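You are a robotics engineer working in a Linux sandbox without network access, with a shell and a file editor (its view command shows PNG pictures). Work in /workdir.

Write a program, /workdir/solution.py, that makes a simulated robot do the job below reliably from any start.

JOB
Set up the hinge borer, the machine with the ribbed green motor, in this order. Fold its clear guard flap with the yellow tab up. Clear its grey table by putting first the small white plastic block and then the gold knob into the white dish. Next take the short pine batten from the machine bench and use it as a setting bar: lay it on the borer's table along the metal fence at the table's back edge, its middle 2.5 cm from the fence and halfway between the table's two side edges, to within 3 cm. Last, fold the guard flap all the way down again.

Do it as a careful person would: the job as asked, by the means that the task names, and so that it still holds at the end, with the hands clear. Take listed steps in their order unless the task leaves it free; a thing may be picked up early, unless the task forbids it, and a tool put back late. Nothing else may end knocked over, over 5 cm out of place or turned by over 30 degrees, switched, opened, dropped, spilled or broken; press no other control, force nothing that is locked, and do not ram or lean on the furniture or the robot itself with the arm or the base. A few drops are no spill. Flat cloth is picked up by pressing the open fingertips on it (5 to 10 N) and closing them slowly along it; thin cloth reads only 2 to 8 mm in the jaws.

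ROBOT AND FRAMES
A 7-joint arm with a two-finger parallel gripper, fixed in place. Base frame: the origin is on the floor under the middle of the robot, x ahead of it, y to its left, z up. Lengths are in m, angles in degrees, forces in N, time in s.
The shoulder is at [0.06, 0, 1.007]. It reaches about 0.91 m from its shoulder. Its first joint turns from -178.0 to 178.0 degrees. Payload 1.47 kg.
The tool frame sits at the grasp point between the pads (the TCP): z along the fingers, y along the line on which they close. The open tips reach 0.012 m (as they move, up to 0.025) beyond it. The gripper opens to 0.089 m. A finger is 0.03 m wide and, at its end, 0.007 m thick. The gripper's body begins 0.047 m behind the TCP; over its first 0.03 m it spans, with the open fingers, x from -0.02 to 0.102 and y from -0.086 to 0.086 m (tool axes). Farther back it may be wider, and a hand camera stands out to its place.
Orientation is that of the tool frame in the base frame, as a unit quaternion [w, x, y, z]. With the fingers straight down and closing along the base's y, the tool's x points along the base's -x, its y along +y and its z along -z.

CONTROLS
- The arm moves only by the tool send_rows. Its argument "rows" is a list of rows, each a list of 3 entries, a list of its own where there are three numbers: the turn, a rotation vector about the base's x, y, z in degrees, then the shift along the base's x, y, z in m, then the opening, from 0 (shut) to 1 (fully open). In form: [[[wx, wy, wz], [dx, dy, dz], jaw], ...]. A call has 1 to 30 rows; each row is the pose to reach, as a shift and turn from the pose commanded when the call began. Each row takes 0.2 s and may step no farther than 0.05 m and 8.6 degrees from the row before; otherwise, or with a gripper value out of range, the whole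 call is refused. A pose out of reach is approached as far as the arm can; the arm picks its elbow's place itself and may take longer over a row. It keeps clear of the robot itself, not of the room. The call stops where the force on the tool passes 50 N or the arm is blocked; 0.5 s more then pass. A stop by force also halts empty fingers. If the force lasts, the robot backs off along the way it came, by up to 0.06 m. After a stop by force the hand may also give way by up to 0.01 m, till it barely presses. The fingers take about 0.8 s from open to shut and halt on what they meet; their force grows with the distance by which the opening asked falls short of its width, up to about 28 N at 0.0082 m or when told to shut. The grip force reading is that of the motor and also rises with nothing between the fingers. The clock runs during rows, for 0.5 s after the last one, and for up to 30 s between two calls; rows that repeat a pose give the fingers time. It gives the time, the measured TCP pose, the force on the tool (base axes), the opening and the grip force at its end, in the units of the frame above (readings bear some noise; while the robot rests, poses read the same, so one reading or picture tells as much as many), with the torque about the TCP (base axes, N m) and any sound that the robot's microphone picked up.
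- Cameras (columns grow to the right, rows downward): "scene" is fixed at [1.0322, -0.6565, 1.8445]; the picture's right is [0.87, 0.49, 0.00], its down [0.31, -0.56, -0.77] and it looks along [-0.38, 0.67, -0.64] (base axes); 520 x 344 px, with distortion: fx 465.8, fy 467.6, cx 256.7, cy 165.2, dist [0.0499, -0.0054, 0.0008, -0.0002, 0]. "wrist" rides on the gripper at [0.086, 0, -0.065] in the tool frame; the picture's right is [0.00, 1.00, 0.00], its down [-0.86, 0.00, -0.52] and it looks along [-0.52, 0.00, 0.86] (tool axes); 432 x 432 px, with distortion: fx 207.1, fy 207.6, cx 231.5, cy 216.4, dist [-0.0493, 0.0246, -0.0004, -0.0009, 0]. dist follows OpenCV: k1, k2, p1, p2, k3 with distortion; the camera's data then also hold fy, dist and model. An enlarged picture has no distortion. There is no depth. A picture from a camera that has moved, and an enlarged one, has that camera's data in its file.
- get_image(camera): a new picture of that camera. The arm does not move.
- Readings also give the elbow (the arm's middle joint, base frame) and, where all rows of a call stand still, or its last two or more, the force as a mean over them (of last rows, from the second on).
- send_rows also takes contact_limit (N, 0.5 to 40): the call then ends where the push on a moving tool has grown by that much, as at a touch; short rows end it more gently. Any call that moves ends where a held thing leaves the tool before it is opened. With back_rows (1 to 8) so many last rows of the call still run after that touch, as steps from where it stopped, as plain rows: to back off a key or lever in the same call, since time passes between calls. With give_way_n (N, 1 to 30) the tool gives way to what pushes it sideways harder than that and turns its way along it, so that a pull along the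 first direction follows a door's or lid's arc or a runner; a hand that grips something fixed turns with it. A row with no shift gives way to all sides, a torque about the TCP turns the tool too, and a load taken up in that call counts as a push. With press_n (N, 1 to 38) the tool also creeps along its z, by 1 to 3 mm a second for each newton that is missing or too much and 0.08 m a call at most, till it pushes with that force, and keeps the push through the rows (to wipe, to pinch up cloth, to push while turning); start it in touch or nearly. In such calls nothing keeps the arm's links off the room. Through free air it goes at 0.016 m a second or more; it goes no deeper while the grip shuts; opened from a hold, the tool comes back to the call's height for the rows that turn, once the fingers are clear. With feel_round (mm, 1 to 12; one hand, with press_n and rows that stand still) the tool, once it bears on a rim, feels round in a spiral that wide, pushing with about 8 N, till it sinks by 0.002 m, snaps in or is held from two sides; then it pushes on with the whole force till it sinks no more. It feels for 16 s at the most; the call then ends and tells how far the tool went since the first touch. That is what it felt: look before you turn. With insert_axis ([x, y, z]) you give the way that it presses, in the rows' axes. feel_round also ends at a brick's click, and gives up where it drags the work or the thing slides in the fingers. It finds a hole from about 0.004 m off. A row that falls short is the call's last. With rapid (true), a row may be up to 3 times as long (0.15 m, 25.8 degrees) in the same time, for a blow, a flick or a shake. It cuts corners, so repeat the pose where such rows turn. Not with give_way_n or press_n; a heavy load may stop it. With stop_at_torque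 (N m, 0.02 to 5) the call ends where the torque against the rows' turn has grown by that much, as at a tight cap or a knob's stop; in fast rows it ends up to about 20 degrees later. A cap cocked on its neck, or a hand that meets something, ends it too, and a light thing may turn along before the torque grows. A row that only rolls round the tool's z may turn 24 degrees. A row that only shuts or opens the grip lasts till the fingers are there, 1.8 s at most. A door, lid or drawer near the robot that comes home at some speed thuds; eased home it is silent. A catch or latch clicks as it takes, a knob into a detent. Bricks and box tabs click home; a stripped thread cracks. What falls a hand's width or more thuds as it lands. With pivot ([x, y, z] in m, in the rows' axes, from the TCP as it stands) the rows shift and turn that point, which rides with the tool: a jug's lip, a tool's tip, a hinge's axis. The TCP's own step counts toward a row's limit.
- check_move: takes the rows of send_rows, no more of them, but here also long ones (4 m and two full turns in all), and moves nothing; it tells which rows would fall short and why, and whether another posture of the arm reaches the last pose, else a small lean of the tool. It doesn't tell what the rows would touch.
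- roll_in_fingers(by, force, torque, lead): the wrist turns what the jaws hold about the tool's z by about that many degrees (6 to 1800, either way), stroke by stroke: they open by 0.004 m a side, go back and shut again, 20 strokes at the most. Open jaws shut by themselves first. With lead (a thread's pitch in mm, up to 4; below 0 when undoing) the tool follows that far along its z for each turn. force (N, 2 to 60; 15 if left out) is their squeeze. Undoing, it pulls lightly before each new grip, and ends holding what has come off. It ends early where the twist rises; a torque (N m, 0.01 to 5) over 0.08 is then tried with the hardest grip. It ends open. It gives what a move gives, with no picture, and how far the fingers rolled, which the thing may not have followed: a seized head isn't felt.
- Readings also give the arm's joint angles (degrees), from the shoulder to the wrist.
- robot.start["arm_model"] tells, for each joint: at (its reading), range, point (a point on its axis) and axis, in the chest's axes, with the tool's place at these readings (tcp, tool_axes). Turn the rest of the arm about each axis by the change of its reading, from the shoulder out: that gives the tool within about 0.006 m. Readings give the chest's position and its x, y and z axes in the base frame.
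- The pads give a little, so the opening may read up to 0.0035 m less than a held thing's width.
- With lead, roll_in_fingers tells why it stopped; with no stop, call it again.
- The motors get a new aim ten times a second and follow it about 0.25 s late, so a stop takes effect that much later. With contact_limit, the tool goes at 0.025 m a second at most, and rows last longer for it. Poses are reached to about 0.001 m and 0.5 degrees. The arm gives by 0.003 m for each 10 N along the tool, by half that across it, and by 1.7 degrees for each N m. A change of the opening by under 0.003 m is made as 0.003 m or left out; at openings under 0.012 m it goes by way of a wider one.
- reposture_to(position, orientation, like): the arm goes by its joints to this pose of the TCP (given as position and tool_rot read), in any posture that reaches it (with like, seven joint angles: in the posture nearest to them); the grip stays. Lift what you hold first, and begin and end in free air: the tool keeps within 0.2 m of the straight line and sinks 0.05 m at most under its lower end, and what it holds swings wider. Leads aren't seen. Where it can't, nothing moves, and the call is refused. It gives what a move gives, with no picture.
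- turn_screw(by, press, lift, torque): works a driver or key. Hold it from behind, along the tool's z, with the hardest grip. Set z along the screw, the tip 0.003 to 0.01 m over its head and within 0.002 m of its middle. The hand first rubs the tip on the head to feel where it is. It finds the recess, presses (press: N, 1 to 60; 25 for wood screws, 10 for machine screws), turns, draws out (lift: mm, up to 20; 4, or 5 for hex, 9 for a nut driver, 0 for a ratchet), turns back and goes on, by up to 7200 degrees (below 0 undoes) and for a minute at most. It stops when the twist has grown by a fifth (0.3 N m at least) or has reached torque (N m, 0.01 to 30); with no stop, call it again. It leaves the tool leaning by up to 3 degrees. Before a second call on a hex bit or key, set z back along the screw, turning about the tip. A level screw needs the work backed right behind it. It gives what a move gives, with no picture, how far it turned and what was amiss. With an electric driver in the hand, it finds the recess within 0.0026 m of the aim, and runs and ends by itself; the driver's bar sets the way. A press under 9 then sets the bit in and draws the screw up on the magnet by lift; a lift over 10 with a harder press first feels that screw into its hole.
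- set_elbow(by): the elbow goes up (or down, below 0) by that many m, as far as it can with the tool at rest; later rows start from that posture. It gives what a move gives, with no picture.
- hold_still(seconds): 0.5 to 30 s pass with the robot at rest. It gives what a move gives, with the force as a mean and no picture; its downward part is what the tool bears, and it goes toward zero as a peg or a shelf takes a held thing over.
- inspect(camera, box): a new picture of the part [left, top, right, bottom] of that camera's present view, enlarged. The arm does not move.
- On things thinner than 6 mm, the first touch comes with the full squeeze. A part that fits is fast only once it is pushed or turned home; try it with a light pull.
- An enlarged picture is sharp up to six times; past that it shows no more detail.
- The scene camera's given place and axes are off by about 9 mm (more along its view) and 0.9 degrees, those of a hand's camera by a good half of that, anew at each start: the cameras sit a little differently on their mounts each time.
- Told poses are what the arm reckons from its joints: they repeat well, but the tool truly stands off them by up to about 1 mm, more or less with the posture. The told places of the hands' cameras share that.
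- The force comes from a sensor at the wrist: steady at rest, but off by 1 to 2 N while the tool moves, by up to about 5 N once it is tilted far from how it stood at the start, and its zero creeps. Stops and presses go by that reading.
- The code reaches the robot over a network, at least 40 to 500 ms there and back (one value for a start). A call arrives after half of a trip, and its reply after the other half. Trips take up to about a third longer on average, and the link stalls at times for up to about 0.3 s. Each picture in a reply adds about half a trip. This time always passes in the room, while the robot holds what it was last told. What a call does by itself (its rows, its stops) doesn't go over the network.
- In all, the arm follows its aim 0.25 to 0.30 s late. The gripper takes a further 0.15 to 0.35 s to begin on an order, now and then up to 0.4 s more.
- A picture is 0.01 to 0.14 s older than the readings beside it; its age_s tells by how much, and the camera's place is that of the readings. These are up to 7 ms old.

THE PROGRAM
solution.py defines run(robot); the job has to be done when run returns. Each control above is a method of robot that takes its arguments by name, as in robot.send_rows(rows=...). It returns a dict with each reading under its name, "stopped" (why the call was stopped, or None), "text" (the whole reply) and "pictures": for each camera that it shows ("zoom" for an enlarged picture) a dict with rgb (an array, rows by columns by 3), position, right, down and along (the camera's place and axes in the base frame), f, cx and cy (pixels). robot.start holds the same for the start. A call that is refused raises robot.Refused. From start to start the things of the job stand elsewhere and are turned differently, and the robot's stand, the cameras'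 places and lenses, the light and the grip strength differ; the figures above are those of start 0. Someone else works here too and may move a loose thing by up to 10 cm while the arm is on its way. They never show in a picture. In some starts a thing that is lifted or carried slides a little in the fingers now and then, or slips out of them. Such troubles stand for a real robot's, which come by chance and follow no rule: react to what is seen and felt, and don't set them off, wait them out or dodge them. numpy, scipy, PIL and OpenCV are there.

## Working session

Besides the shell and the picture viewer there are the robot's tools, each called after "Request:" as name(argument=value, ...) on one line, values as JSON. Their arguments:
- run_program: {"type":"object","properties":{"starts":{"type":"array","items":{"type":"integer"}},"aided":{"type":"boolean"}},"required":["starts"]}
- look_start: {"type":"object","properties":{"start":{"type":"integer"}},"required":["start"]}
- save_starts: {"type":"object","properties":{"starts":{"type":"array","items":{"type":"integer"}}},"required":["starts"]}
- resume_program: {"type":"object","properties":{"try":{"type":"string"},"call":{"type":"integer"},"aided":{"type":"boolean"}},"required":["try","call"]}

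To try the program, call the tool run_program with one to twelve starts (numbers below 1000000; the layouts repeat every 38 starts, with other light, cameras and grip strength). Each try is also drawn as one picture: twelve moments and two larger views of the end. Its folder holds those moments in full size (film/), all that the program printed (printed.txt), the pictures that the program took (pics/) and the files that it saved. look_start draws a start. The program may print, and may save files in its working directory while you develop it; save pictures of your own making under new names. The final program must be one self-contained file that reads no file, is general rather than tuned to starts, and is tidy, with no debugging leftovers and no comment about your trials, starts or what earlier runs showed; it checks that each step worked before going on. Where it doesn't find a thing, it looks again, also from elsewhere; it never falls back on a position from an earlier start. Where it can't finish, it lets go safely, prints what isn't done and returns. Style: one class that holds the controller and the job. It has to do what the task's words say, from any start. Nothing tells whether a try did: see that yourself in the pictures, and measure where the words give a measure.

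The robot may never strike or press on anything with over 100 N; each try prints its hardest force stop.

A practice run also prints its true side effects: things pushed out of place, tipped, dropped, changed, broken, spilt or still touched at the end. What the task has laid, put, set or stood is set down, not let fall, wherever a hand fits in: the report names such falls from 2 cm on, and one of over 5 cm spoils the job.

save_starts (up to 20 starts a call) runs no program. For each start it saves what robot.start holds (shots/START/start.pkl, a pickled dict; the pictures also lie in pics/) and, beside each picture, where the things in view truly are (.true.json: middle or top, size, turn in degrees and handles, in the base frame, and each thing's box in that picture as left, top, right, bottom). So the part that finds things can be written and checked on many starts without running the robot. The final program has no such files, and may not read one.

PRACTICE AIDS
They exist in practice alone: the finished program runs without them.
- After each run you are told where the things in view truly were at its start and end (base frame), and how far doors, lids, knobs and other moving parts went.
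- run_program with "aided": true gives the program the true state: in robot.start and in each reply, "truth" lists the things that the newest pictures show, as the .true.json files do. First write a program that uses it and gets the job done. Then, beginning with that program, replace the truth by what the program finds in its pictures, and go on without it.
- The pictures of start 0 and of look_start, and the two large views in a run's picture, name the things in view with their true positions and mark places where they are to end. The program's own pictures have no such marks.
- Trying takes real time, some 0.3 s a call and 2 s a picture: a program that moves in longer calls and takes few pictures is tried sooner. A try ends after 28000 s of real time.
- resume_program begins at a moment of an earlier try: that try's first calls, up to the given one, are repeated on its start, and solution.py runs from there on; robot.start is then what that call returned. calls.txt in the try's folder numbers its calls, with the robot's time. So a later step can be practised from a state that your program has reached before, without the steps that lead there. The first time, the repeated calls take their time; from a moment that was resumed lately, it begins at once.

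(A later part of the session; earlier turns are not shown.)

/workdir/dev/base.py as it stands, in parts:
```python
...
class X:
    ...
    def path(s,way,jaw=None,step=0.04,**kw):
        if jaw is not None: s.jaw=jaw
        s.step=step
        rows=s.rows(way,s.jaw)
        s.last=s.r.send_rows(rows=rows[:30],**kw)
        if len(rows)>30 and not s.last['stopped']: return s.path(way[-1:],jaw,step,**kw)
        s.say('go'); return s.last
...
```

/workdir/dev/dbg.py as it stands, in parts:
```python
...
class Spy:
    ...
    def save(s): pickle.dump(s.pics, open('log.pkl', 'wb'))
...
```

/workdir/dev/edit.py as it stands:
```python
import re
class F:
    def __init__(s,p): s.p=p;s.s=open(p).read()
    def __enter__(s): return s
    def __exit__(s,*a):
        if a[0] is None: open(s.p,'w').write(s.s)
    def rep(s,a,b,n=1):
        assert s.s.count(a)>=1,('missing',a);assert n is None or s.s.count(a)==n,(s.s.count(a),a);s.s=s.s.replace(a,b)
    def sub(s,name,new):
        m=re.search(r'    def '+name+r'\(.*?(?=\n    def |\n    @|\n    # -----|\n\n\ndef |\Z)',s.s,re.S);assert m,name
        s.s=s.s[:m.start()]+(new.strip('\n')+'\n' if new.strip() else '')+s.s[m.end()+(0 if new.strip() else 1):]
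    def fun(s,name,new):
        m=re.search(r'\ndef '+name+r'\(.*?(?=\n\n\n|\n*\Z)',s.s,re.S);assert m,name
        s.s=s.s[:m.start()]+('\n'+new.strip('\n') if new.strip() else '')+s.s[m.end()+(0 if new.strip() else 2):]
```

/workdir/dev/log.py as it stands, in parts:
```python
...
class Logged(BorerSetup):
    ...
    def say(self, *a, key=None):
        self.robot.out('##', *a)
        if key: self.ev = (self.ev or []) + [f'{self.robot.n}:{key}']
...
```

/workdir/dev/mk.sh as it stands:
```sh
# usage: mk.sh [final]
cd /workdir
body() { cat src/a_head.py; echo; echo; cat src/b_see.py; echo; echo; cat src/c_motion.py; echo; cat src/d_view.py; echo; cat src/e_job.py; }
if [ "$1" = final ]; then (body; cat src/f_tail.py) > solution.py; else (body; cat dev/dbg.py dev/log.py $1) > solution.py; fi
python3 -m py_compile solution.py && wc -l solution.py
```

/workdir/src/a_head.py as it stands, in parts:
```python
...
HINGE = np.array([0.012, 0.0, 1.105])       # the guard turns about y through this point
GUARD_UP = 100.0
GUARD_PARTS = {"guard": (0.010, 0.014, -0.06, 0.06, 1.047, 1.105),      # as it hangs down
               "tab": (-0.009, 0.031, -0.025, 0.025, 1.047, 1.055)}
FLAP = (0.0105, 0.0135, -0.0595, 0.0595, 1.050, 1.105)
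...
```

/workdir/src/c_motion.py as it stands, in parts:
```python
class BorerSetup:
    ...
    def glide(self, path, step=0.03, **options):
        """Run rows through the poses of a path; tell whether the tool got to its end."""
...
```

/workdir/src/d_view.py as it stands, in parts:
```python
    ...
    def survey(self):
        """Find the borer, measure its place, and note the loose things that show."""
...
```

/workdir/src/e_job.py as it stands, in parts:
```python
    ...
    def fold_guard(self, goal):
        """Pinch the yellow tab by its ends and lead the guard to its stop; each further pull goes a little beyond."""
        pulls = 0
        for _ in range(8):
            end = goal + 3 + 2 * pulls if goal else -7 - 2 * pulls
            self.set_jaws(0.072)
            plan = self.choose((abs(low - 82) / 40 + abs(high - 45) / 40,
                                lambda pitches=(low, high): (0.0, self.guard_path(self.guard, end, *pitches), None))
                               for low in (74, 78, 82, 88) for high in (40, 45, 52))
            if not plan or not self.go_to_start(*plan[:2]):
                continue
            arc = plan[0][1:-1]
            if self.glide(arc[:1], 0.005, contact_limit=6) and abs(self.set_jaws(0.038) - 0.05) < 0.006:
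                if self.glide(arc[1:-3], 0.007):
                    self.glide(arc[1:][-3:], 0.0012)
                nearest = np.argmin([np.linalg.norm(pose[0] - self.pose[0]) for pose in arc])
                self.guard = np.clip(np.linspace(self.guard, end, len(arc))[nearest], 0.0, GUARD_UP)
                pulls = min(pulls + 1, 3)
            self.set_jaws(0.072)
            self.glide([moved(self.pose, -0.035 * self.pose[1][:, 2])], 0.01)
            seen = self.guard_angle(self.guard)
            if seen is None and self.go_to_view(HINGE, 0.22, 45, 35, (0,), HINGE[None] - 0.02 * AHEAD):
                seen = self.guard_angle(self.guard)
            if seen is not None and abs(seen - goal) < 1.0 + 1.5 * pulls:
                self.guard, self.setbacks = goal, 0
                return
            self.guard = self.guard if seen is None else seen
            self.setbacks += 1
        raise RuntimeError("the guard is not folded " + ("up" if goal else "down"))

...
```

```bash
cd /workdir && grep -n -i "force on\|50 N\|passes\|pass" runs/025_start137/moves.txt | cut -c1-260; echo; sed -n '/^## TAKE block/,/^## sweep_out/p' runs/025_start137/moves.txt | cut -c1-230; echo; sed -n '/^## sweep_out/,/^## lay_batten/p' runs/025_start137/moves.txt | cut -c1-200
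```

```text
64:48 send t127 [-0.1727 -0.522   0.9168] z [ 0.41  0.56 -0.72] F [ 0.4  0.  -0.8] op 0.0423 27.6 q [-102, 43, -1, 70, 41, 87, 59]  {'contact_limit': 3} stopped in row 12: the force on the tool changed by as much  
101:79 send t194 [-0.1576 -0.4816  0.9181] z [ 0.43 -0.76 -0.48] F [-0.7 -1.4 -0.7] op 0.026 28.2 q [-117, 47, 62, 121, 53, -69, -55]  {'contact_limit': 3} stopped in row 13: the force on the tool changed by as much  
122:96 send t230 [-0.1142  0.0027  0.9787] z [ 0.   -0.26 -0.97] F [-0.5 -0.4 -0.2] op 0.034 27.9 q [-35, 13, 9, 99, -17, 74, 114]  {'contact_limit': 7} stopped in row 6: the force on the tool changed by as much a 
171:135 send t300 [-0.0148  0.0036  1.0589] z [ 0.97  0.   -0.25] F [ 0.4 -0.5 -2. ] op 0.0676 2.0 q [-38, 2, 4, 119, -147, 20, 151]   stopped in row 1: the force on the tool passed its limit at  ['heard: thud', 'stops so far: 1, the hardest at 58 N']

## TAKE block h27/p44/r-180 (0.042, 0.066)
18 send t70 [-0.0664  0.0001  1.1732] z [ 0.72 -0.01 -0.7 ] F [ 0.3 -0.1 -0.6] op 0.0655 0.1 q [-46, 15, 25, 70, 153, -55, -150]    
19 repo t73 [-0.0671 -0.0653  1.2417] z [ 0.81 -0.17 -0.56] F [-0.4 -0.9 -1. ] op 0.0655 0.1 q [-46, 9, 22, 71, 144, -54, -147] 0.4   
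20 repo t75 [-0.0197 -0.213   1.2492] z [ 0.78 -0.51 -0.37] F [ 0.2 -0.6 -1.2] op 0.0655 0.0 q [-51, 16, 20, 72, 116, -51, -140] 0.9   
21 repo t76 [ 0.0102 -0.3192  1.2746] z [ 0.73 -0.68 -0.11] F [-0.1 -0.7 -1.6] op 0.0655 0.0 q [-55, 23, 16, 74, 87, -48, -131] 2.6   
22 repo t81 [ 0.0439 -0.3769  1.2892] z [ 0.73 -0.67  0.12] F [ 0.1 -0.8 -2.2] op 0.0655 0.1 q [-83, 13, 23, 88, -125, 33, 60] 184.3   
23 repo t84 [ 0.0737 -0.2961  1.1975] z [ 0.92 -0.38 -0.12] F [ 0.6 -0.6 -1.5] op 0.0655 0.0 q [-75, 16, 14, 88, -132, 9, 25] 1.5   
24 repo t85 [ 0.0511 -0.2205  1.0987] z [ 0.9  -0.09 -0.42] F [ 0.1 -0.6 -1.4] op 0.0655 0.1 q [-71, 19, 11, 87, -144, -13, -5] 6.6   
25 repo t87 [-0.0196 -0.1626  1.018 ] z [ 0.69  0.16 -0.71] F [ 0.9 -0.6  0. ] op 0.0655 0.0 q [-63, 21, 1, 88, -144, -36, -48] 0.3   
26 repo t88 [-0.0395 -0.0925  1.0312] z [ 0.62  0.31 -0.72] F [ 0.6  0.1 -1. ] op 0.0655 0.1 q [-57, 20, -1, 88, -139, -44, -63] 2.1   
## recognise block 1 0.12 [ 21. -60. 950.] h-153 up[0. 0. 1.] err[3.4 2.  0. ] -0 tilt0 fit 0.46 shown 1.00
28 send t92 [-0.0077 -0.0762  0.9955] z [ 0.62  0.31 -0.72] F [ 0.3  0.1 -1. ] op 0.0655 0.0 q [-55, 26, -1, 85, -138, -39, -64]    
##
## recognise block 1 0.12 [ 27. -59. 950.] h-155 up[0. 0. 1.] err[9.  3.1 0. ] -3 tilt0 fit 0.42 shown 1.00
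30 send t96 [ 0.0133 -0.0654  0.9687] z [ 0.63  0.29 -0.72] F [ 0.  -0.3 -0.8] op 0.0655 0.0 q [-52, 30, -2, 83, -137, -36, -62]  {'contact_limit': 5}  
31 send t98 [ 0.0131 -0.0656  0.9688] z [ 0.63  0.29 -0.72] F [ 0.4 -0.2 -0.9] op 0.0423 27.7 q [-52, 30, -2, 83, -137, -36, -62]    
## TOOK True
32 send t102 [-0.04   -0.0919  1.0306] z [ 0.62  0.31 -0.72] F [ 0.4 -0.2 -1. ] op 0.0423 27.5 q [-56, 20, -3, 89, -138, -43, -64]    
## put_down_in_dish []
33 send t108 [-0.1802 -0.5003  0.9603] z [ 0.67 -0.19 -0.72] F [-0.1 -0.4 -0.5] op 0.0423 27.1 q [-91, 24, -15, 98, -118, -39, -86]    
##
## recognise dish 1 0.12 [-139. -511.  892.] h0 up[0. 0. 1.] err[23.  -6.4  0. ] -41 tilt0 fit 0.47 shown 0.94
## find ['dish']
36 repo t110 [-0.1322 -0.5269  1.0646] z [ 0.74 -0.46 -0.49] F [-0.1 -1.2 -1. ] op 0.0423 27.5 q [-86, 14, -15, 108, -89, -22, -62] 5.0   
37 reposture_to REFUSED it found no way there; nothing moved [-90.   3.  -5. 116. -61.  -4. -38.]
38 reposture_to REFUSED it found no way there; nothing moved [-87.   3.  -9. 116. -61.  -5. -38.]
39 repo t111 [-0.1396 -0.54    1.1071] z [ 0.68 -0.59 -0.43] F [-0.2 -0.9 -0.9] op 0.0423 27.6 q [-84, 7, -14, 113, -72, -12, -47] 2.8   
40 repo t113 [-0.1608 -0.5423  1.1248] z [ 0.59 -0.66 -0.47] F [-0.4 -0.8 -1. ] op 0.0423 27.3 q [-82, 1, -12, 118, -56, -1, -33] 5.2   
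41 repo t114 [-0.1895 -0.5262  1.1177] z [ 0.5  -0.65 -0.57] F [-0.6 -1.  -0.8] op 0.0423 27.4 q [-88, -5, -2, 123, -37, 9, -20] 0.9   
42 repo t116 [-0.2158 -0.4884  1.0938] z [ 0.43 -0.57 -0.71] F [-0.2 -1.1 -0.2] op 0.0423 27.5 q [-86, -12, -2, 128, -23, 20, -3] 2.5   
43 repo t117 [-0.2376 -0.43    1.0611] z [ 0.39 -0.4  -0.83] F [ 0.1 -0.9 -0.1] op 0.0423 27.7 q [-89, -18, 4, 133, -4, 31, 9] 0.4   
## VIEW True h-45/p34/r0
## recognise dish 1 0.13 [-161. -506.  892.] h0 up[0. 0. 1.] err[ 0.8 -1.9  0. ] -41 tilt0 fit 0.69 shown 1.00
45 send t123 [-0.1724 -0.52    0.9587] z [ 0.41  0.56 -0.72] F [ 0.1  0.1 -0.8] op 0.0423 27.5 q [-102, 41, -1, 67, 41, 91, 62]    
##
## recognise dish 1 0.12 [-147. -484.  892.] h0 up[0. 0. 1.] err[15.5 20.3  0. ] -41 tilt0 fit 0.45 shown 1.00
47 send t124 [-0.1729 -0.5215  0.9374] z [ 0.41  0.56 -0.72] F [ 0.4  0.  -0.7] op 0.0423 27.7 q [-102, 42, -1, 69, 41, 89, 61]    
48 send t127 [-0.1727 -0.522   0.9168] z [ 0.41  0.56 -0.72] F [ 0.4  0.  -0.8] op 0.0423 27.6 q [-102, 43, -1, 70, 41, 87, 59]  {'contact_limit': 3} stopped in row 12: the force on the tool changed by as much  
49 send t129 [-0.1725 -0.5216  0.9173] z [ 0.41  0.56 -0.72] F [1.1 0.2 0.8] op 0.0536 0.1 q [-102, 43, -1, 70, 42, 87, 59]    
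50 send t131 [-0.173  -0.5212  0.9866] z [ 0.41  0.56 -0.72] F [ 0.4 -0.1 -1.5] op 0.0541 0.0 q [-102, 41, -2, 63, 41, 95, 64]    
## find ['block']
52 send t135 [-0.2687 -0.4783  1.0665] z [ 0.52 -0.2  -0.83] F [ 0.  -0.3 -0.6] op 0.0541 0.1 q [-91, -14, -4, 127, 24, 39, -45]    
53 send t137 [-0.2686 -0.4782  1.0663] z [ 0.52 -0.2  -0.83] F [-0.1 -0.5 -0.6] op 0.0888 0.0 q [-91, -14, -4, 127, 24, 39, -45]    
## VIEW True h-21/p34/r-0
## recognise block 1 0.13 [-169. -522.  898.] h-125 up[-0.  0.  1.] err[-0.2 -1.6  0. ] -2 tilt0 fit 0.75 shown 1.00
## sweep_out ['knob']

## sweep_out ['knob']
55 send t143 [-0.2686 -0.4782  1.0663] z [ 0.52 -0.2  -0.83] F [-0.2 -0.4 -0.8] op 0.0 23.0 q [-91, -14, -4, 127, 24, 39, -45]    
56 repo t146 [-0.1204 -0.4831  1.163 ] z [ 0.73 -0.48 -0.49] F [ 0.1 -0.8 -1.4] op 0.0 22.8 q [-83, -3, 3, 119, 23, 4, -42] 8.3   
57 repo t148 [-0.0328 -0.4114  1.2743] z [ 0.85 -0.52 -0.  ] F [ 0.4 -0.8 -2.1] op 0.0 22.8 q [-88, 7, 24, 111, 25, -30, -41] 3.8   
58 repo t150 [ 0.0355 -0.1991  1.0513] z [ 0.94 -0.26 -0.24] F [ 0.5 -0.6 -1.5] op 0.0 22.6 q [-88, 30, 53, 119, 34, -49, -36] 4.9   
59 repo t151 [-0.0357 -0.0143  0.992 ] z [ 0.91  0.   -0.42] F [ 0.3 -0.8 -1.5] op 0.0 22.4 q [-91, 53, 86, 127, 48, -66, -34] 4.7   
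## recognise knob 1 0.12 [ 81.  25. 952.] h0 up[0. 0. 1.] err[ 0.2 -1.   0.5] 49 tilt0 fit 1.05 shown 1.00
61 send t154 [ 0.0249 -0.012   0.9714] z [ 0.91  0.   -0.42] F [ 0.1 -0.3 -1.3] op 0.0 22.5 q [-82, 57, 78, 114, 45, -62, -37]    
## recognise knob 1 0.12 [ 83.  27. 952.] h0 up[0. 0. 1.] err[2.  1.3 0.5] 49 tilt0 fit 1.27 shown 0.75
63 send t156 [ 0.0648 -0.0127  0.9688] z [ 0.91  0.   -0.42] F [ 0.3 -1.  -1.7] op 0.0 22.9 q [-77, 58, 74, 104, 46, -57, -40]  {'contact_limit': 5}  
64 send t162 [0.0647 0.106  0.9687] z [ 0.91  0.   -0.42] F [-0.1 -0.4 -1.8] op 0.0 22.6 q [-56, 62, 70, 88, 49, -63, -42]  {'contact_limit': 8}  
65 send t165 [0.0239 0.1544 0.9919] z [ 0.91 -0.   -0.42] F [ 0.5 -0.5 -1.3] op 0.0 22.5 q [-50, 60, 71, 89, 54, -69, -42]    
## find ['knob']
## recognise knob 1 0.13 [ 74. 129. 952.] h0 up[0. 0. 1.] err[ 0.4 -0.9  0.5] 67 tilt0 fit 1.23 shown 1.00
## TAKE knob h0/p61/r0 (0.026, 0.05)
67 send t168 [0.0238 0.1544 0.9919] z [ 0.91  0.   -0.42] F [ 0.1 -0.3 -1.7] op 0.0504 0.0 q [-50, 60, 71, 89, 54, -69, -42]    
68 send t170 [-0.0119  0.1284  1.0087] z [ 0.88 -0.   -0.48] F [-0.1 -0.6 -1.9] op 0.0504 0.0 q [-56, 48, 70, 100, 64, -66, -78]    
## recognise knob 1 0.12 [ 74. 129. 952.] h0 up[0. 0. 1.] err[ 0.4 -0.9  0.5] 67 tilt0 fit 1.22 shown 1.00
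70 send t172 [0.0324 0.129  0.9853] z [ 0.87 -0.   -0.49] F [ 0.  -0.3 -1. ] op 0.0504 0.1 q [-51, 53, 64, 89, 64, -62, -82]    
## recognise knob 1 0.12 [ 73. 128. 952.] h0 up[0. 0. 1.] err[ 0.1 -1.4  0.5] 67 tilt0 fit 1.39 shown 1.00
72 send t174 [0.0619 0.1275 0.9662] z [ 0.87  0.01 -0.49] F [ 0.4 -0.6 -1.3] op 0.0504 0.1 q [-48, 58, 62, 82, 62, -58, -85]  {'contact_limit': 5}  
73 send t176 [0.0619 0.1284 0.9665] z [ 0.87  0.   -0.49] F [ 0.2 -0.4 -0.3] op 0.026 28.2 q [-48, 58, 62, 82, 62, -59, -85]    
## TOOK True
74 send t178 [0.0307 0.1291 1.0034] z [ 0.87 -0.   -0.49] F [ 0.6  0.1 -1.8] op 0.026 28.1 q [-51, 52, 66, 88, 65, -62, -86]    
## put_down_in_dish []
75 send t187 [-0.147  -0.309   1.0054] z [ 0.57 -0.66 -0.48] F [ 0.4 -0.4 -1. ] op 0.026 28.5 q [-116, 32, 83, 132, 71, -72, -56]    
76 send t190 [-0.1569 -0.4783  0.9571] z [ 0.43 -0.76 -0.49] F [ 0.1 -1.  -1.2] op 0.026 27.9 q [-120, 42, 67, 120, 60, -67, -59]    
## recognise dish 1 0.12 [-162. -509.  892.] h0 up[0. 0. 1.] err[-0.9 -1.6  0. ] -43 tilt0 fit 0.60 shown 0.50
78 send t191 [-0.1569 -0.4802  0.943 ] z [ 0.44 -0.76 -0.49] F [ 0.3 -0.7 -1.2] op 0.026 27.9 q [-118, 44, 65, 120, 57, -68, -57]    
79 send t194 [-0.1576 -0.4816  0.9181] z [ 0.43 -0.76 -0.48] F [-0.7 -1.4 -0.7] op 0.026 28.2 q [-117, 47, 62, 121, 53, -69, -55]  {'contact_limit': 3} stopped in row 13: the force on the tool changed
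80 send t196 [-0.1573 -0.4801  0.9184] z [ 0.43 -0.76 -0.48] F [-0.   0.1 -0.3] op 0.0375 0.1 q [-117, 47, 62, 121, 53, -69, -54]    
81 send t198 [-0.1567 -0.4804  0.9884] z [ 0.43 -0.76 -0.48] F [-0.1 -1.  -1. ] op 0.038 0.0 q [-121, 38, 68, 118, 65, -64, -63]    
## find ['knob']
## recognise knob 1 0.13 [-148. -493.  900.] h-60 up[-0.  0.  1.] err[-0.3 -1.9  0.5] 86 tilt0 fit 1.03 shown 0.88
## lay_batten []
```

```bash
cd /workdir && sed -n '/^## check_dish/,$p' runs/025_start137/moves.txt | cut -c1-260 | tail -22; echo; for d in runs/025_start138 runs/022_start11[4-9] runs/022_start12*; do echo $d; grep -B2 -A2 "op 0.0[45][0-9]* 2[0-9]" $d/moves.txt | tail -5 | cut -c1-130 | grep send | tail -4; done
```

```text
## find ['knob']
## recognise knob 1 0.13 [-148. -492.  900.] h-60 up[-0.  0.  1.] err[-0.8 -0.9  0.5] 86 tilt0 fit 1.14 shown 1.00
## fold_guard []
126 send t280 [-0.2636 -0.4703  1.0604] z [ 0.52 -0.19 -0.83] F [-0.1  0.1 -0.4] op 0.072 0.2 q [-77, 12, -30, 91, -146, -56, 127]    
127 repo t282 [-0.0907 -0.3855  1.1841] z [ 0.89 -0.22 -0.4 ] F [ 0.9 -0.1 -0.9] op 0.072 0.1 q [-71, 4, -19, 98, -114, -32, 101] 6.3   
128 repo t283 [-0.0337 -0.3186  1.2789] z [ 0.93 -0.33 -0.17] F [ 0.6 -0.6 -1.7] op 0.072 0.1 q [-58, -3, -17, 105, -79, -10, 73] 4.3   
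129 repo t285 [-0.0379 -0.2483  1.2681] z [ 0.86 -0.35 -0.37] F [ 0.1 -0.6 -1.3] op 0.072 0.1 q [-42, -11, -16, 112, -44, 14, 44] 0.4   
130 repo t287 [-0.0717 -0.0015  1.1683] z [ 0.71 -0.   -0.71] F [ 0.4  0.1 -0.9] op 0.072 0.0 q [-22, -13, -9, 117, -21, 33, 26] 1.6   
131 send t290 [-0.0474  0.0017  1.143 ] z [ 0.71 -0.   -0.71] F [ 0.3 -0.1 -0.6] op 0.072 0.2 q [-23, -8, -10, 116, -21, 29, 27]  {'contact_limit': 6}  
132 send t291 [-0.0474  0.0003  1.1434] z [ 0.71  0.   -0.71] F [-0.2 -3.6 -0.8] op 0.0499 27.7 q [-23, -8, -10, 116, -20, 29, 26]    
133 send t295 [-0.0254  0.0008  1.071 ] z [ 0.95  0.   -0.31] F [-1.1 -2.6  4.1] op 0.0499 27.9 q [-38, 0, 2, 119, -139, 13, 143]    
134 send t299 [-0.0186  0.0004  1.0673] z [ 0.97  0.   -0.24] F [-25.9  -6.9  12.4] op 0.0499 28.0 q [-38, 1, 4, 120, -148, 20, 152]    
135 send t300 [-0.0148  0.0036  1.0589] z [ 0.97  0.   -0.25] F [ 0.4 -0.5 -2. ] op 0.0676 2.0 q [-38, 2, 4, 119, -147, 20, 151]   stopped in row 1: the force on the tool passed its limit at  ['heard: thud', 'stops so far: 1, the hardest at 58 N']
136 send t302 [-0.0487  0.0028  1.0689] z [ 0.97  0.   -0.25] F [ 0.4 -0.1 -1.9] op 0.072 0.1 q [-37, -5, 4, 126, -146, 19, 150]    ['stops so far: 1, the hardest at 58 N']
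## guard 4.888888888888886 0.0 -0.0
## withdraw []
138 send t304 [-0.0829  0.0027  1.1181] z [ 0.97  0.   -0.25] F [ 0.6  0.  -2.1] op 0.072 0.1 q [-39, -14, 4, 128, -135, 13, 139]    ['stops so far: 1, the hardest at 58 N']
139 repo t305 [-0.1231 -0.0712  1.1436] z [ 0.94 -0.05 -0.34] F [ 0.3 -0.4 -2. ] op 0.072 0.1 q [-59, -24, 9, 130, -126, -4, 130] 6.5   ['stops so far: 1, the hardest at 58 N']
140 repo t306 [-0.1725 -0.1169  1.1527] z [ 0.9  -0.11 -0.43] F [ 0.1  0.2 -1.1] op 0.072 0.0 q [-87, -34, 21, 131, -124, -24, 131] 4.4   ['stops so far: 1, the hardest at 58 N']
141 repo t308 [-0.2538 -0.0187  1.1265] z [ 0.81  0.07 -0.59] F [ 0.4  0.4 -1.2] op 0.072 0.1 q [-96, -50, 29, 135, -120, -50, 130] 0.7   ['stops so far: 1, the hardest at 58 N']
142 send t309 [-0.2537 -0.0187  1.1266] z [ 0.81  0.07 -0.59] F [ 0.1  0.  -0.9] op 0.0888 0.0 q [-96, -49, 29, 134, -120, -50, 130]    ['stops so far: 1, the hardest at 58 N']
## VIEW True h5/p54/r0

runs/025_start138
175 send t367 [-0.0263 -0.0004  1.0701] z [ 0.95 -0.   -0.31] F [ 2.8  2.7 10.4] op 0.0501 27.8 q [42, -54, -46, 157, -127, 23, 97
176 send t371 [-0.016  -0.0005  1.0654] z [ 0.97  0.   -0.25] F [-18.   -2.8  18.2] op 0.0501 28.7 q [48, -55, -52, 157, -138, 28,
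177 send t374 [-0.0107 -0.0004  1.0541] z [ 0.96 -0.   -0.29] F [-2.2 -1.1  2.4] op 0.072 0.4 q [48, -53, -52, 156, -136, 27, 103]
178 send t375 [-0.0429  0.      1.0638] z [ 0.96  0.   -0.29] F [ 1.8 -0.2  1.3] op 0.0717 0.1 q [39, -57, -46, 161, -129, 23, 97]
runs/022_start114
128 send t278 [-0.0273  0.0006  1.0676] z [ 0.98 -0.   -0.19] F [ 0.8 -2.6  6.8] op 0.05 28.0 q [46, 8, -3, 140, -1, -47, 1]    
129 send t282 [-0.016   0.0008  1.0629] z [ 0.99  0.   -0.13] F [-13.9  -1.3  13.3] op 0.05 27.6 q [46, 14, -2, 137, -1, -53, 1]  
130 send t285 [-0.0159  0.0008  1.0631] z [ 0.99 -0.   -0.13] F [0.8 0.4 0.8] op 0.0716 0.1 q [46, 13, -2, 137, -1, -53, 1]    
131 send t287 [-0.0457  0.001   1.0561] z [ 0.99  0.   -0.16] F [1.  0.4 0.8] op 0.0716 0.0 q [46, 9, -2, 144, -2, -54, 1]    
runs/022_start115
157 send t316 [-0.0261  0.0001  1.0709] z [ 0.97 -0.01 -0.25] F [0.1 3.  7.8] op 0.05 27.9 q [12, -22, 19, 142, 137, 24, -137]    
158 send t321 [-0.0161  0.0003  1.0657] z [ 0.99  0.   -0.17] F [-18.3   7.2  17.3] op 0.05 27.7 q [9, -19, 20, 143, 145, 32, -145
159 send t322 [-0.0113 -0.0002  1.0516] z [ 0.97  0.   -0.23] F [ 0.7 -0.4  0.3] op 0.0716 0.1 q [9, -17, 21, 141, 143, 28, -144] 
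160 send t324 [-0.0451 -0.0004  1.059 ] z [ 0.97  0.   -0.23] F [ 0.8 -0.3  0.3] op 0.0716 0.0 q [11, -25, 18, 147, 138, 29, -138]
runs/022_start116
119 send t237 [-0.0265 -0.0001  1.0686] z [ 0.96  0.   -0.26] F [-0.3  1.9  7.2] op 0.0499 25.9 q [43, -33, -36, 147, -141, 24, 12
120 send t241 [-0.0144  0.0001  1.0634] z [ 0.98  0.   -0.19] F [-12.8  -0.   16.3] op 0.0499 26.3 q [48, -31, -40, 148, -150, 30,
121 send t243 [-0.0146  0.      1.0634] z [ 0.98  0.   -0.19] F [ 0.  -0.2 -0.5] op 0.0718 0.0 q [48, -31, -40, 148, -150, 30, 136
122 send t245 [-0.0459 -0.0003  1.059 ] z [ 0.98 -0.   -0.22] F [-0.1 -0.2 -0.1] op 0.0718 0.1 q [42, -37, -36, 153, -144, 29, 129
runs/022_start117
113 send t236 [-0.0254  0.0001  1.0697] z [ 0.95 -0.   -0.31] F [0.6 3.5 9.1] op 0.05 27.7 q [41, -34, -44, 144, -142, 15, 121]   
114 send t240 [-0.0174 -0.0001  1.0657] z [ 0.97  0.   -0.24] F [-21.3   0.9  17.9] op 0.05 27.9 q [48, -36, -49, 146, -151, 22, 1
115 send t242 [-0.0116 -0.0009  1.0541] z [ 0.96 -0.01 -0.29] F [-2.7  0.7  1.3] op 0.072 1.0 q [48, -33, -50, 144, -148, 20, 127]
116 send t243 [-0.0448 -0.0002  1.0642] z [ 0.96 -0.01 -0.29] F [ 0.3  0.7 -0.3] op 0.0715 0.1 q [39, -39, -42, 149, -142, 18, 120
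runs/022_start118
143 send t345 [-0.0265 -0.0002  1.0659] z [ 0.98  0.01 -0.2 ] F [-2.1 -4.2  4.4] op 0.05 28.1 q [6, -26, -34, 146, -140, 34, 134] 
144 send t349 [-0.0163 -0.0001  1.0611] z [ 0.99 -0.   -0.14] F [-17.9  -7.   13. ] op 0.05 28.7 q [8, -22, -36, 146, -146, 39, 14
145 send t352 [-0.0163 -0.0001  1.0611] z [ 0.99 -0.   -0.14] F [0.3 0.  0.3] op 0.0716 0.1 q [8, -23, -36, 146, -146, 39, 141]   
146 send t353 [-0.0454  0.0016  1.0589] z [ 0.99 -0.   -0.14] F [0.6 0.1 0.4] op 0.0716 0.1 q [6, -29, -32, 151, -142, 40, 136]   
runs/022_start119
122 send t249 [-0.0264 -0.0002  1.067 ] z [ 0.96 -0.   -0.26] F [-0.2 -0.6  6.6] op 0.05 20.8 q [-90, -46, 76, 133, 139, 38, -104]
123 send t253 [-0.015  -0.0003  1.0615] z [ 0.98  0.   -0.2 ] F [-11.    1.7  13.8] op 0.05 20.8 q [-94, -48, 80, 132, 147, 42, -1
124 send t256 [-0.0149 -0.0003  1.0615] z [ 0.98  0.   -0.2 ] F [-0.1  0.1  0.1] op 0.0716 0.1 q [-94, -48, 80, 133, 147, 42, -108
125 send t257 [-0.0451  0.0009  1.0612] z [ 0.98  0.   -0.21] F [ 0.3 -0.1  0.2] op 0.0716 0.1 q [-87, -49, 74, 138, 145, 42, -108
runs/022_start120
117 send t309 [-0.0276  0.0002  1.0685] z [ 0.98  0.   -0.19] F [-0.1  0.7  7.3] op 0.05 28.3 q [-141, -32, 100, 138, 0, -42, 32] 
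118 send t314 [-0.0155  0.0005  1.0632] z [ 0.99 -0.   -0.13] F [-15.3   3.9  18.1] op 0.05 28.1 q [-147, -37, 105, 135, 2, -46, 3
119 send t316 [-0.0154  0.0004  1.0632] z [ 0.99 -0.   -0.13] F [-0.2  1.2  0. ] op 0.0716 0.2 q [-147, -37, 105, 135, 2, -46, 35]
120 send t319 [-0.0456 -0.0002  1.056 ] z [ 0.99 -0.   -0.15] F [-0.5  1.1 -0.5] op 0.0716 0.0 q [-139, -36, 100, 142, 4, -47, 33]
runs/022_start121
114 send t270 [-0.0269 -0.0008  1.0681] z [ 0.98 -0.   -0.19] F [-0.6 -4.5  7.2] op 0.0499 23.1 q [-110, 45, 81, 126, 24, -48, -59
115 send t274 [-0.0156 -0.0006  1.0636] z [ 0.99 -0.01 -0.13] F [-13.3  -5.3  15.4] op 0.0499 23.2 q [-106, 50, 79, 124, 17, -52, 
116 send t278 [-0.0157 -0.0007  1.0635] z [ 0.99 -0.   -0.13] F [-0.3 -0.1  0.4] op 0.0716 0.1 q [-107, 50, 79, 124, 17, -52, -59]
117 send t279 [-0.0465  0.0019  1.0563] z [ 0.99  0.01 -0.16] F [-0.1 -0.5 -0.1] op 0.0716 0.0 q [-112, 48, 82, 131, 18, -53, -57]
runs/022_start122
125 send t258 [-0.0269 -0.0004  1.0695] z [ 0.98  0.   -0.19] F [-0.2 -3.9  8. ] op 0.0501 27.7 q [-30, 1, -25, 149, -14, -50, 7] 
126 send t262 [-0.0147 -0.0003  1.064 ] z [ 0.99 -0.   -0.11] F [-10.   -4.   17.1] op 0.0501 28.4 q [-30, 8, -25, 146, -12, -58, 
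127 send t266 [-0.0148 -0.0003  1.0642] z [ 0.99 -0.   -0.11] F [ 0.3 -0.1  0. ] op 0.0716 0.0 q [-30, 8, -25, 146, -12, -58, 9]  
128 send t267 [-0.0469  0.0014  1.0545] z [ 0.99 -0.   -0.15] F [ 0.2 -0.1 -0.2] op 0.0716 0.0 q [-30, 2, -26, 153, -12, -57, 6]  
```

```bash
cd /workdir && for d in runs/025_start13[78] runs/022_start11[4-7]; do echo $d; awk '/^## fold_guard/{c++} c==1' $d/moves.txt | awk '/^## (find|TAKE)/{exit} 1' | grep -v repo | cut -c1-100 | grep -A4 "op 0.0[45][0-9]* 2[0-9]" | grep -v "^--" | sed 's/z \[[^]]*\]//' ; done; export OMP_NUM_THREADS=1; python3 dev/v.py dish 025_start137:34,46
```

```text
runs/025_start137
12 send t56 [-0.017   0.0007  1.0587]  F [-0.1  2.  -1.5] op 0.0499 28.4 q [-41
13 send t60 [-0.0565  0.0001  1.128 ]  F [-10.7  -1.7  -3.9] op 0.0499 28.2 q [
14 send t64 [-0.0521  0.0004  1.1416]  F [-27.4  -3.4 -10.8] op 0.0499 28.2 q [
15 send t67 [-0.0521  0.0004  1.1417]  F [-0.1 -0.  -0.6] op 0.0715 0.1 q [-45,
16 send t68 [-0.0655 -0.0003  1.1729]  F [ 0.  -0.6 -0.3] op 0.0715 0.2 q [-46,
## guard 97.27777777777779 99.75 100.0
runs/025_start138
26 send t75 [-0.0166 -0.0003  1.0606]  F [ 2.4 -2.   1.4] op 0.0501 28.3 q [23,
27 send t79 [-0.0545 -0.0002  1.1286]  F [-2.9 -0.4 -2.8] op 0.0501 27.8 q [-38
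28 send t83 [-0.0497 -0.0001  1.1421]  F [-13.5   0.1 -11.5] op 0.0501 27.8 q [
29 send t86 [-0.0496 -0.0001  1.1422]  F [1.3 0.  1. ] op 0.0717 0.0 q [-47, -2
30 send t88 [-0.069   0.0001  1.1724]  F [ 1.3 -0.3  1.2] op 0.0717 0.1 q [-47,
## guard 97.27777777777779 97.25 100.0
33 send t91 [-0.0486 -0.0002  1.1403]  F [ 1.5 -0.3  1.1] op 0.0717 0.1 q [-46,
34 send t93 [-0.0499  0.0001  1.1409]  F [-1.7 -1.6  2.6] op 0.0501 27.7 q [-46
35 send t96 [-0.0483 -0.0001  1.1434]  F [-10.2  -0.9  -6. ] op 0.0501 28.0 q [
36 send t99 [-0.0483  0.      1.1435]  F [ 1.2 -0.5  0.7] op 0.0717 0.1 q [-50,
37 send t100 [-0.0688 -0.0007  1.1734]  F [ 0.8 -0.2  1.1] op 0.0717 0.1 q [-50
## guard 100.0 98.25 100.0
runs/022_start114
21 send t70 [-0.0183  0.0005  1.0581]  F [0.7 0.3 0.2] op 0.05 28.1 q [75, 16, 
22 send t73 [-0.0558  0.0007  1.1308]  F [-7.1  1.3 -3.1] op 0.05 28.1 q [11, -
23 send t77 [-0.0514  0.0001  1.1417]  F [-22.    0.4  -7.1] op 0.05 27.8 q [8,
24 send t80 [-0.0515  0.      1.1417]  F [0.4 0.5 0.1] op 0.0716 0.1 q [8, -12,
25 send t81 [-0.0671 -0.0005  1.1708]  F [0.5 0.2 0. ] op 0.0716 0.1 q [10, -17
## guard 97.27777777777779 97.25 100.0
27 send t83 [-0.0733 -0.0008  1.1658]  F [0.6 0.4 0.3] op 0.0716 0.0 q [10, -18
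29 send t87 [-0.0487  0.0003  1.1412]  F [ 0.  -0.7  2.1] op 0.05 28.1 q [9, -1
30 send t89 [-0.0474  0.0002  1.1434]  F [-7.   0.6 -2.4] op 0.05 27.7 q [8, -1
31 send t91 [-0.0475  0.0003  1.1434]  F [0.8 0.2 0.2] op 0.0716 0.0 q [8, -12,
32 send t93 [-0.0689  0.0008  1.1732]  F [0.8 0.4 0. ] op 0.0716 0.1 q [9, -17,
## guard 100.0 98.75 99.8
runs/022_start115
25 send t70 [-0.0165 -0.0011  1.0598]  F [ 1.8 -2.9  0.5] op 0.05 28.2 q [110, 
26 send t74 [-0.0557 -0.0011  1.1254]  F [-6.6 -4.  -3.6] op 0.05 28.1 q [102, 
27 send t79 [-0.0517 -0.0008  1.1416]  F [-25.5  -6.2 -10.4] op 0.05 28.0 q [10
28 send t81 [-0.0518 -0.0008  1.1415]  F [ 0.8 -0.4  0.4] op 0.0716 0.1 q [105,
29 send t83 [-0.068   0.0015  1.1756]  F [ 0.9 -0.6  0.2] op 0.0716 0.2 q [102,
## guard 97.27777777777779 96.5 99.6
31 send t84 [-0.0733  0.0005  1.1642]  F [0.8 0.2 0.2] op 0.0716 0.2 q [102, -6
33 send t88 [-0.0496 -0.0008  1.1415]  F [-2.3 -1.   2.8] op 0.05 28.1 q [104, 
34 send t90 [-0.048  -0.0008  1.1438]  F [-11.2  -3.4  -3. ] op 0.05 27.7 q [10
35 send t93 [-0.048  -0.0008  1.1438]  F [ 0.8 -0.4  0.1] op 0.0716 0.0 q [105,
36 send t94 [-0.069   0.0005  1.172 ]  F [ 0.8 -0.1  0.5] op 0.0716 0.1 q [103,
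## guard 100.0 97.0 99.9
runs/022_start116
23 send t68 [-0.017  -0.0001  1.0605]  F [-0.1  1.8  0. ] op 0.0499 25.6 q [57,
24 send t72 [-0.0546  0.0001  1.129 ]  F [-4.5  0.5 -3.3] op 0.0499 25.9 q [50,
25 send t76 [-0.0498 -0.0001  1.1425]  F [-18.7  -1.2  -7.8] op 0.0499 25.1 q [
26 send t79 [-0.0498 -0.0001  1.1425]  F [-0.   0.1 -0.1] op 0.0718 0.1 q [53, 
27 send t80 [-0.0676 -0.0006  1.1722]  F [-0.   0.1  0.2] op 0.0718 0.1 q [52, 
## guard 97.27777777777779 100.0 100.0
runs/022_start117
23 send t67 [-0.0164  0.0001  1.0603]  F [ 1.3 -1.6  0.2] op 0.05 28.3 q [63, -
24 send t71 [-0.0552 -0.0002  1.1275]  F [-7.6 -2.8 -3.9] op 0.05 27.4 q [54, -
25 send t75 [-0.0512  0.0001  1.1412]  F [-23.3  -5.1  -9.5] op 0.05 27.4 q [56
26 send t78 [-0.0512  0.0001  1.1412]  F [-0.1  0.6  0.4] op 0.0715 0.1 q [56, 
27 send t79 [-0.0673  0.0005  1.1743]  F [0.2 0.4 0.1] op 0.0715 0.0 q [54, -52
## guard 97.27777777777779 99.25 99.9
```

View /workdir/dev/t.png

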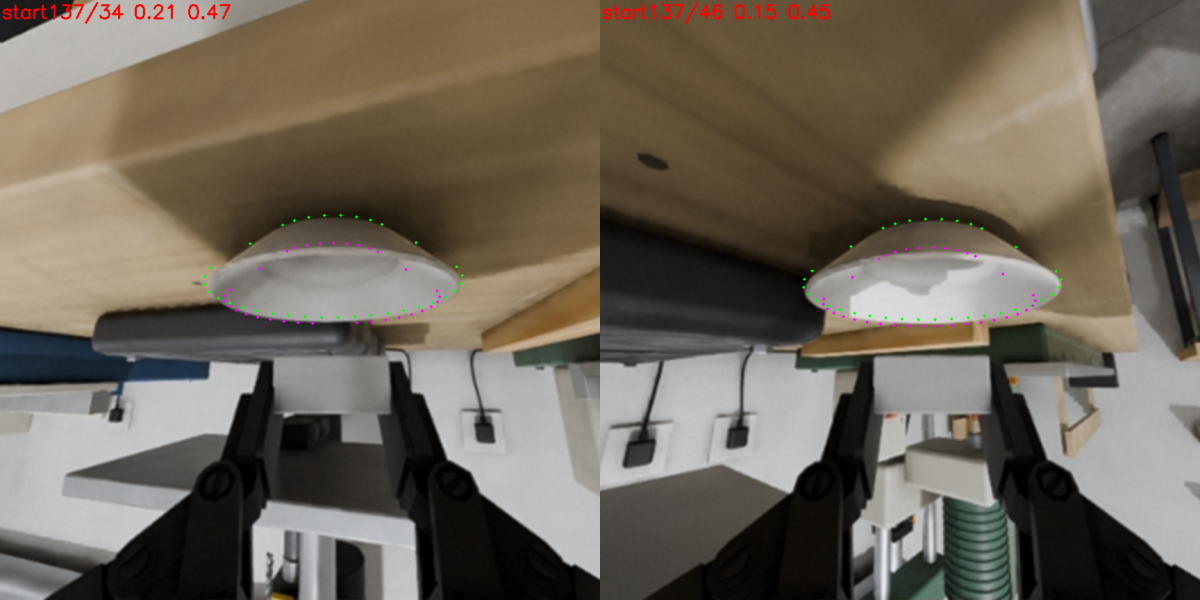

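```bash
cd /workdir && python3 - <<'E'
import sys; sys.path.insert(0,'dev')
from edit import F
with F('src/e_job.py') as f:
    f.rep('''self.glide(arc[1:][-3:], 0.0012)''','''self.glide(arc[1:][-3:], 0.0012, contact_limit=GUARD_PUSH + 4 * pulls)''')
with F('src/a_head.py') as f:
    f.rep('''GUARD_UP = 100.0
''','''GUARD_UP = 100.0
GUARD_PUSH = 10.0                           # the rise in force that tells that the guard is at its stop
''')
E
cat > dev/gtest.py <<'E'

def run(robot):
    global GUARD_PUSH
    s = Spy(robot); j = Logged(s); s.job = j
    try:
        j.survey()
        for GUARD_PUSH in (6.0, 10.0):
            j.say('PUSH', GUARD_PUSH, key=f'P{GUARD_PUSH}')
            j.fold_guard(GUARD_UP); j.fold_guard(0.0)
    finally:
        s.save(); print(*(j.ev or []))
E
sh dev/mk.sh dev/gtest.py
```

```text
1815 solution.py
```

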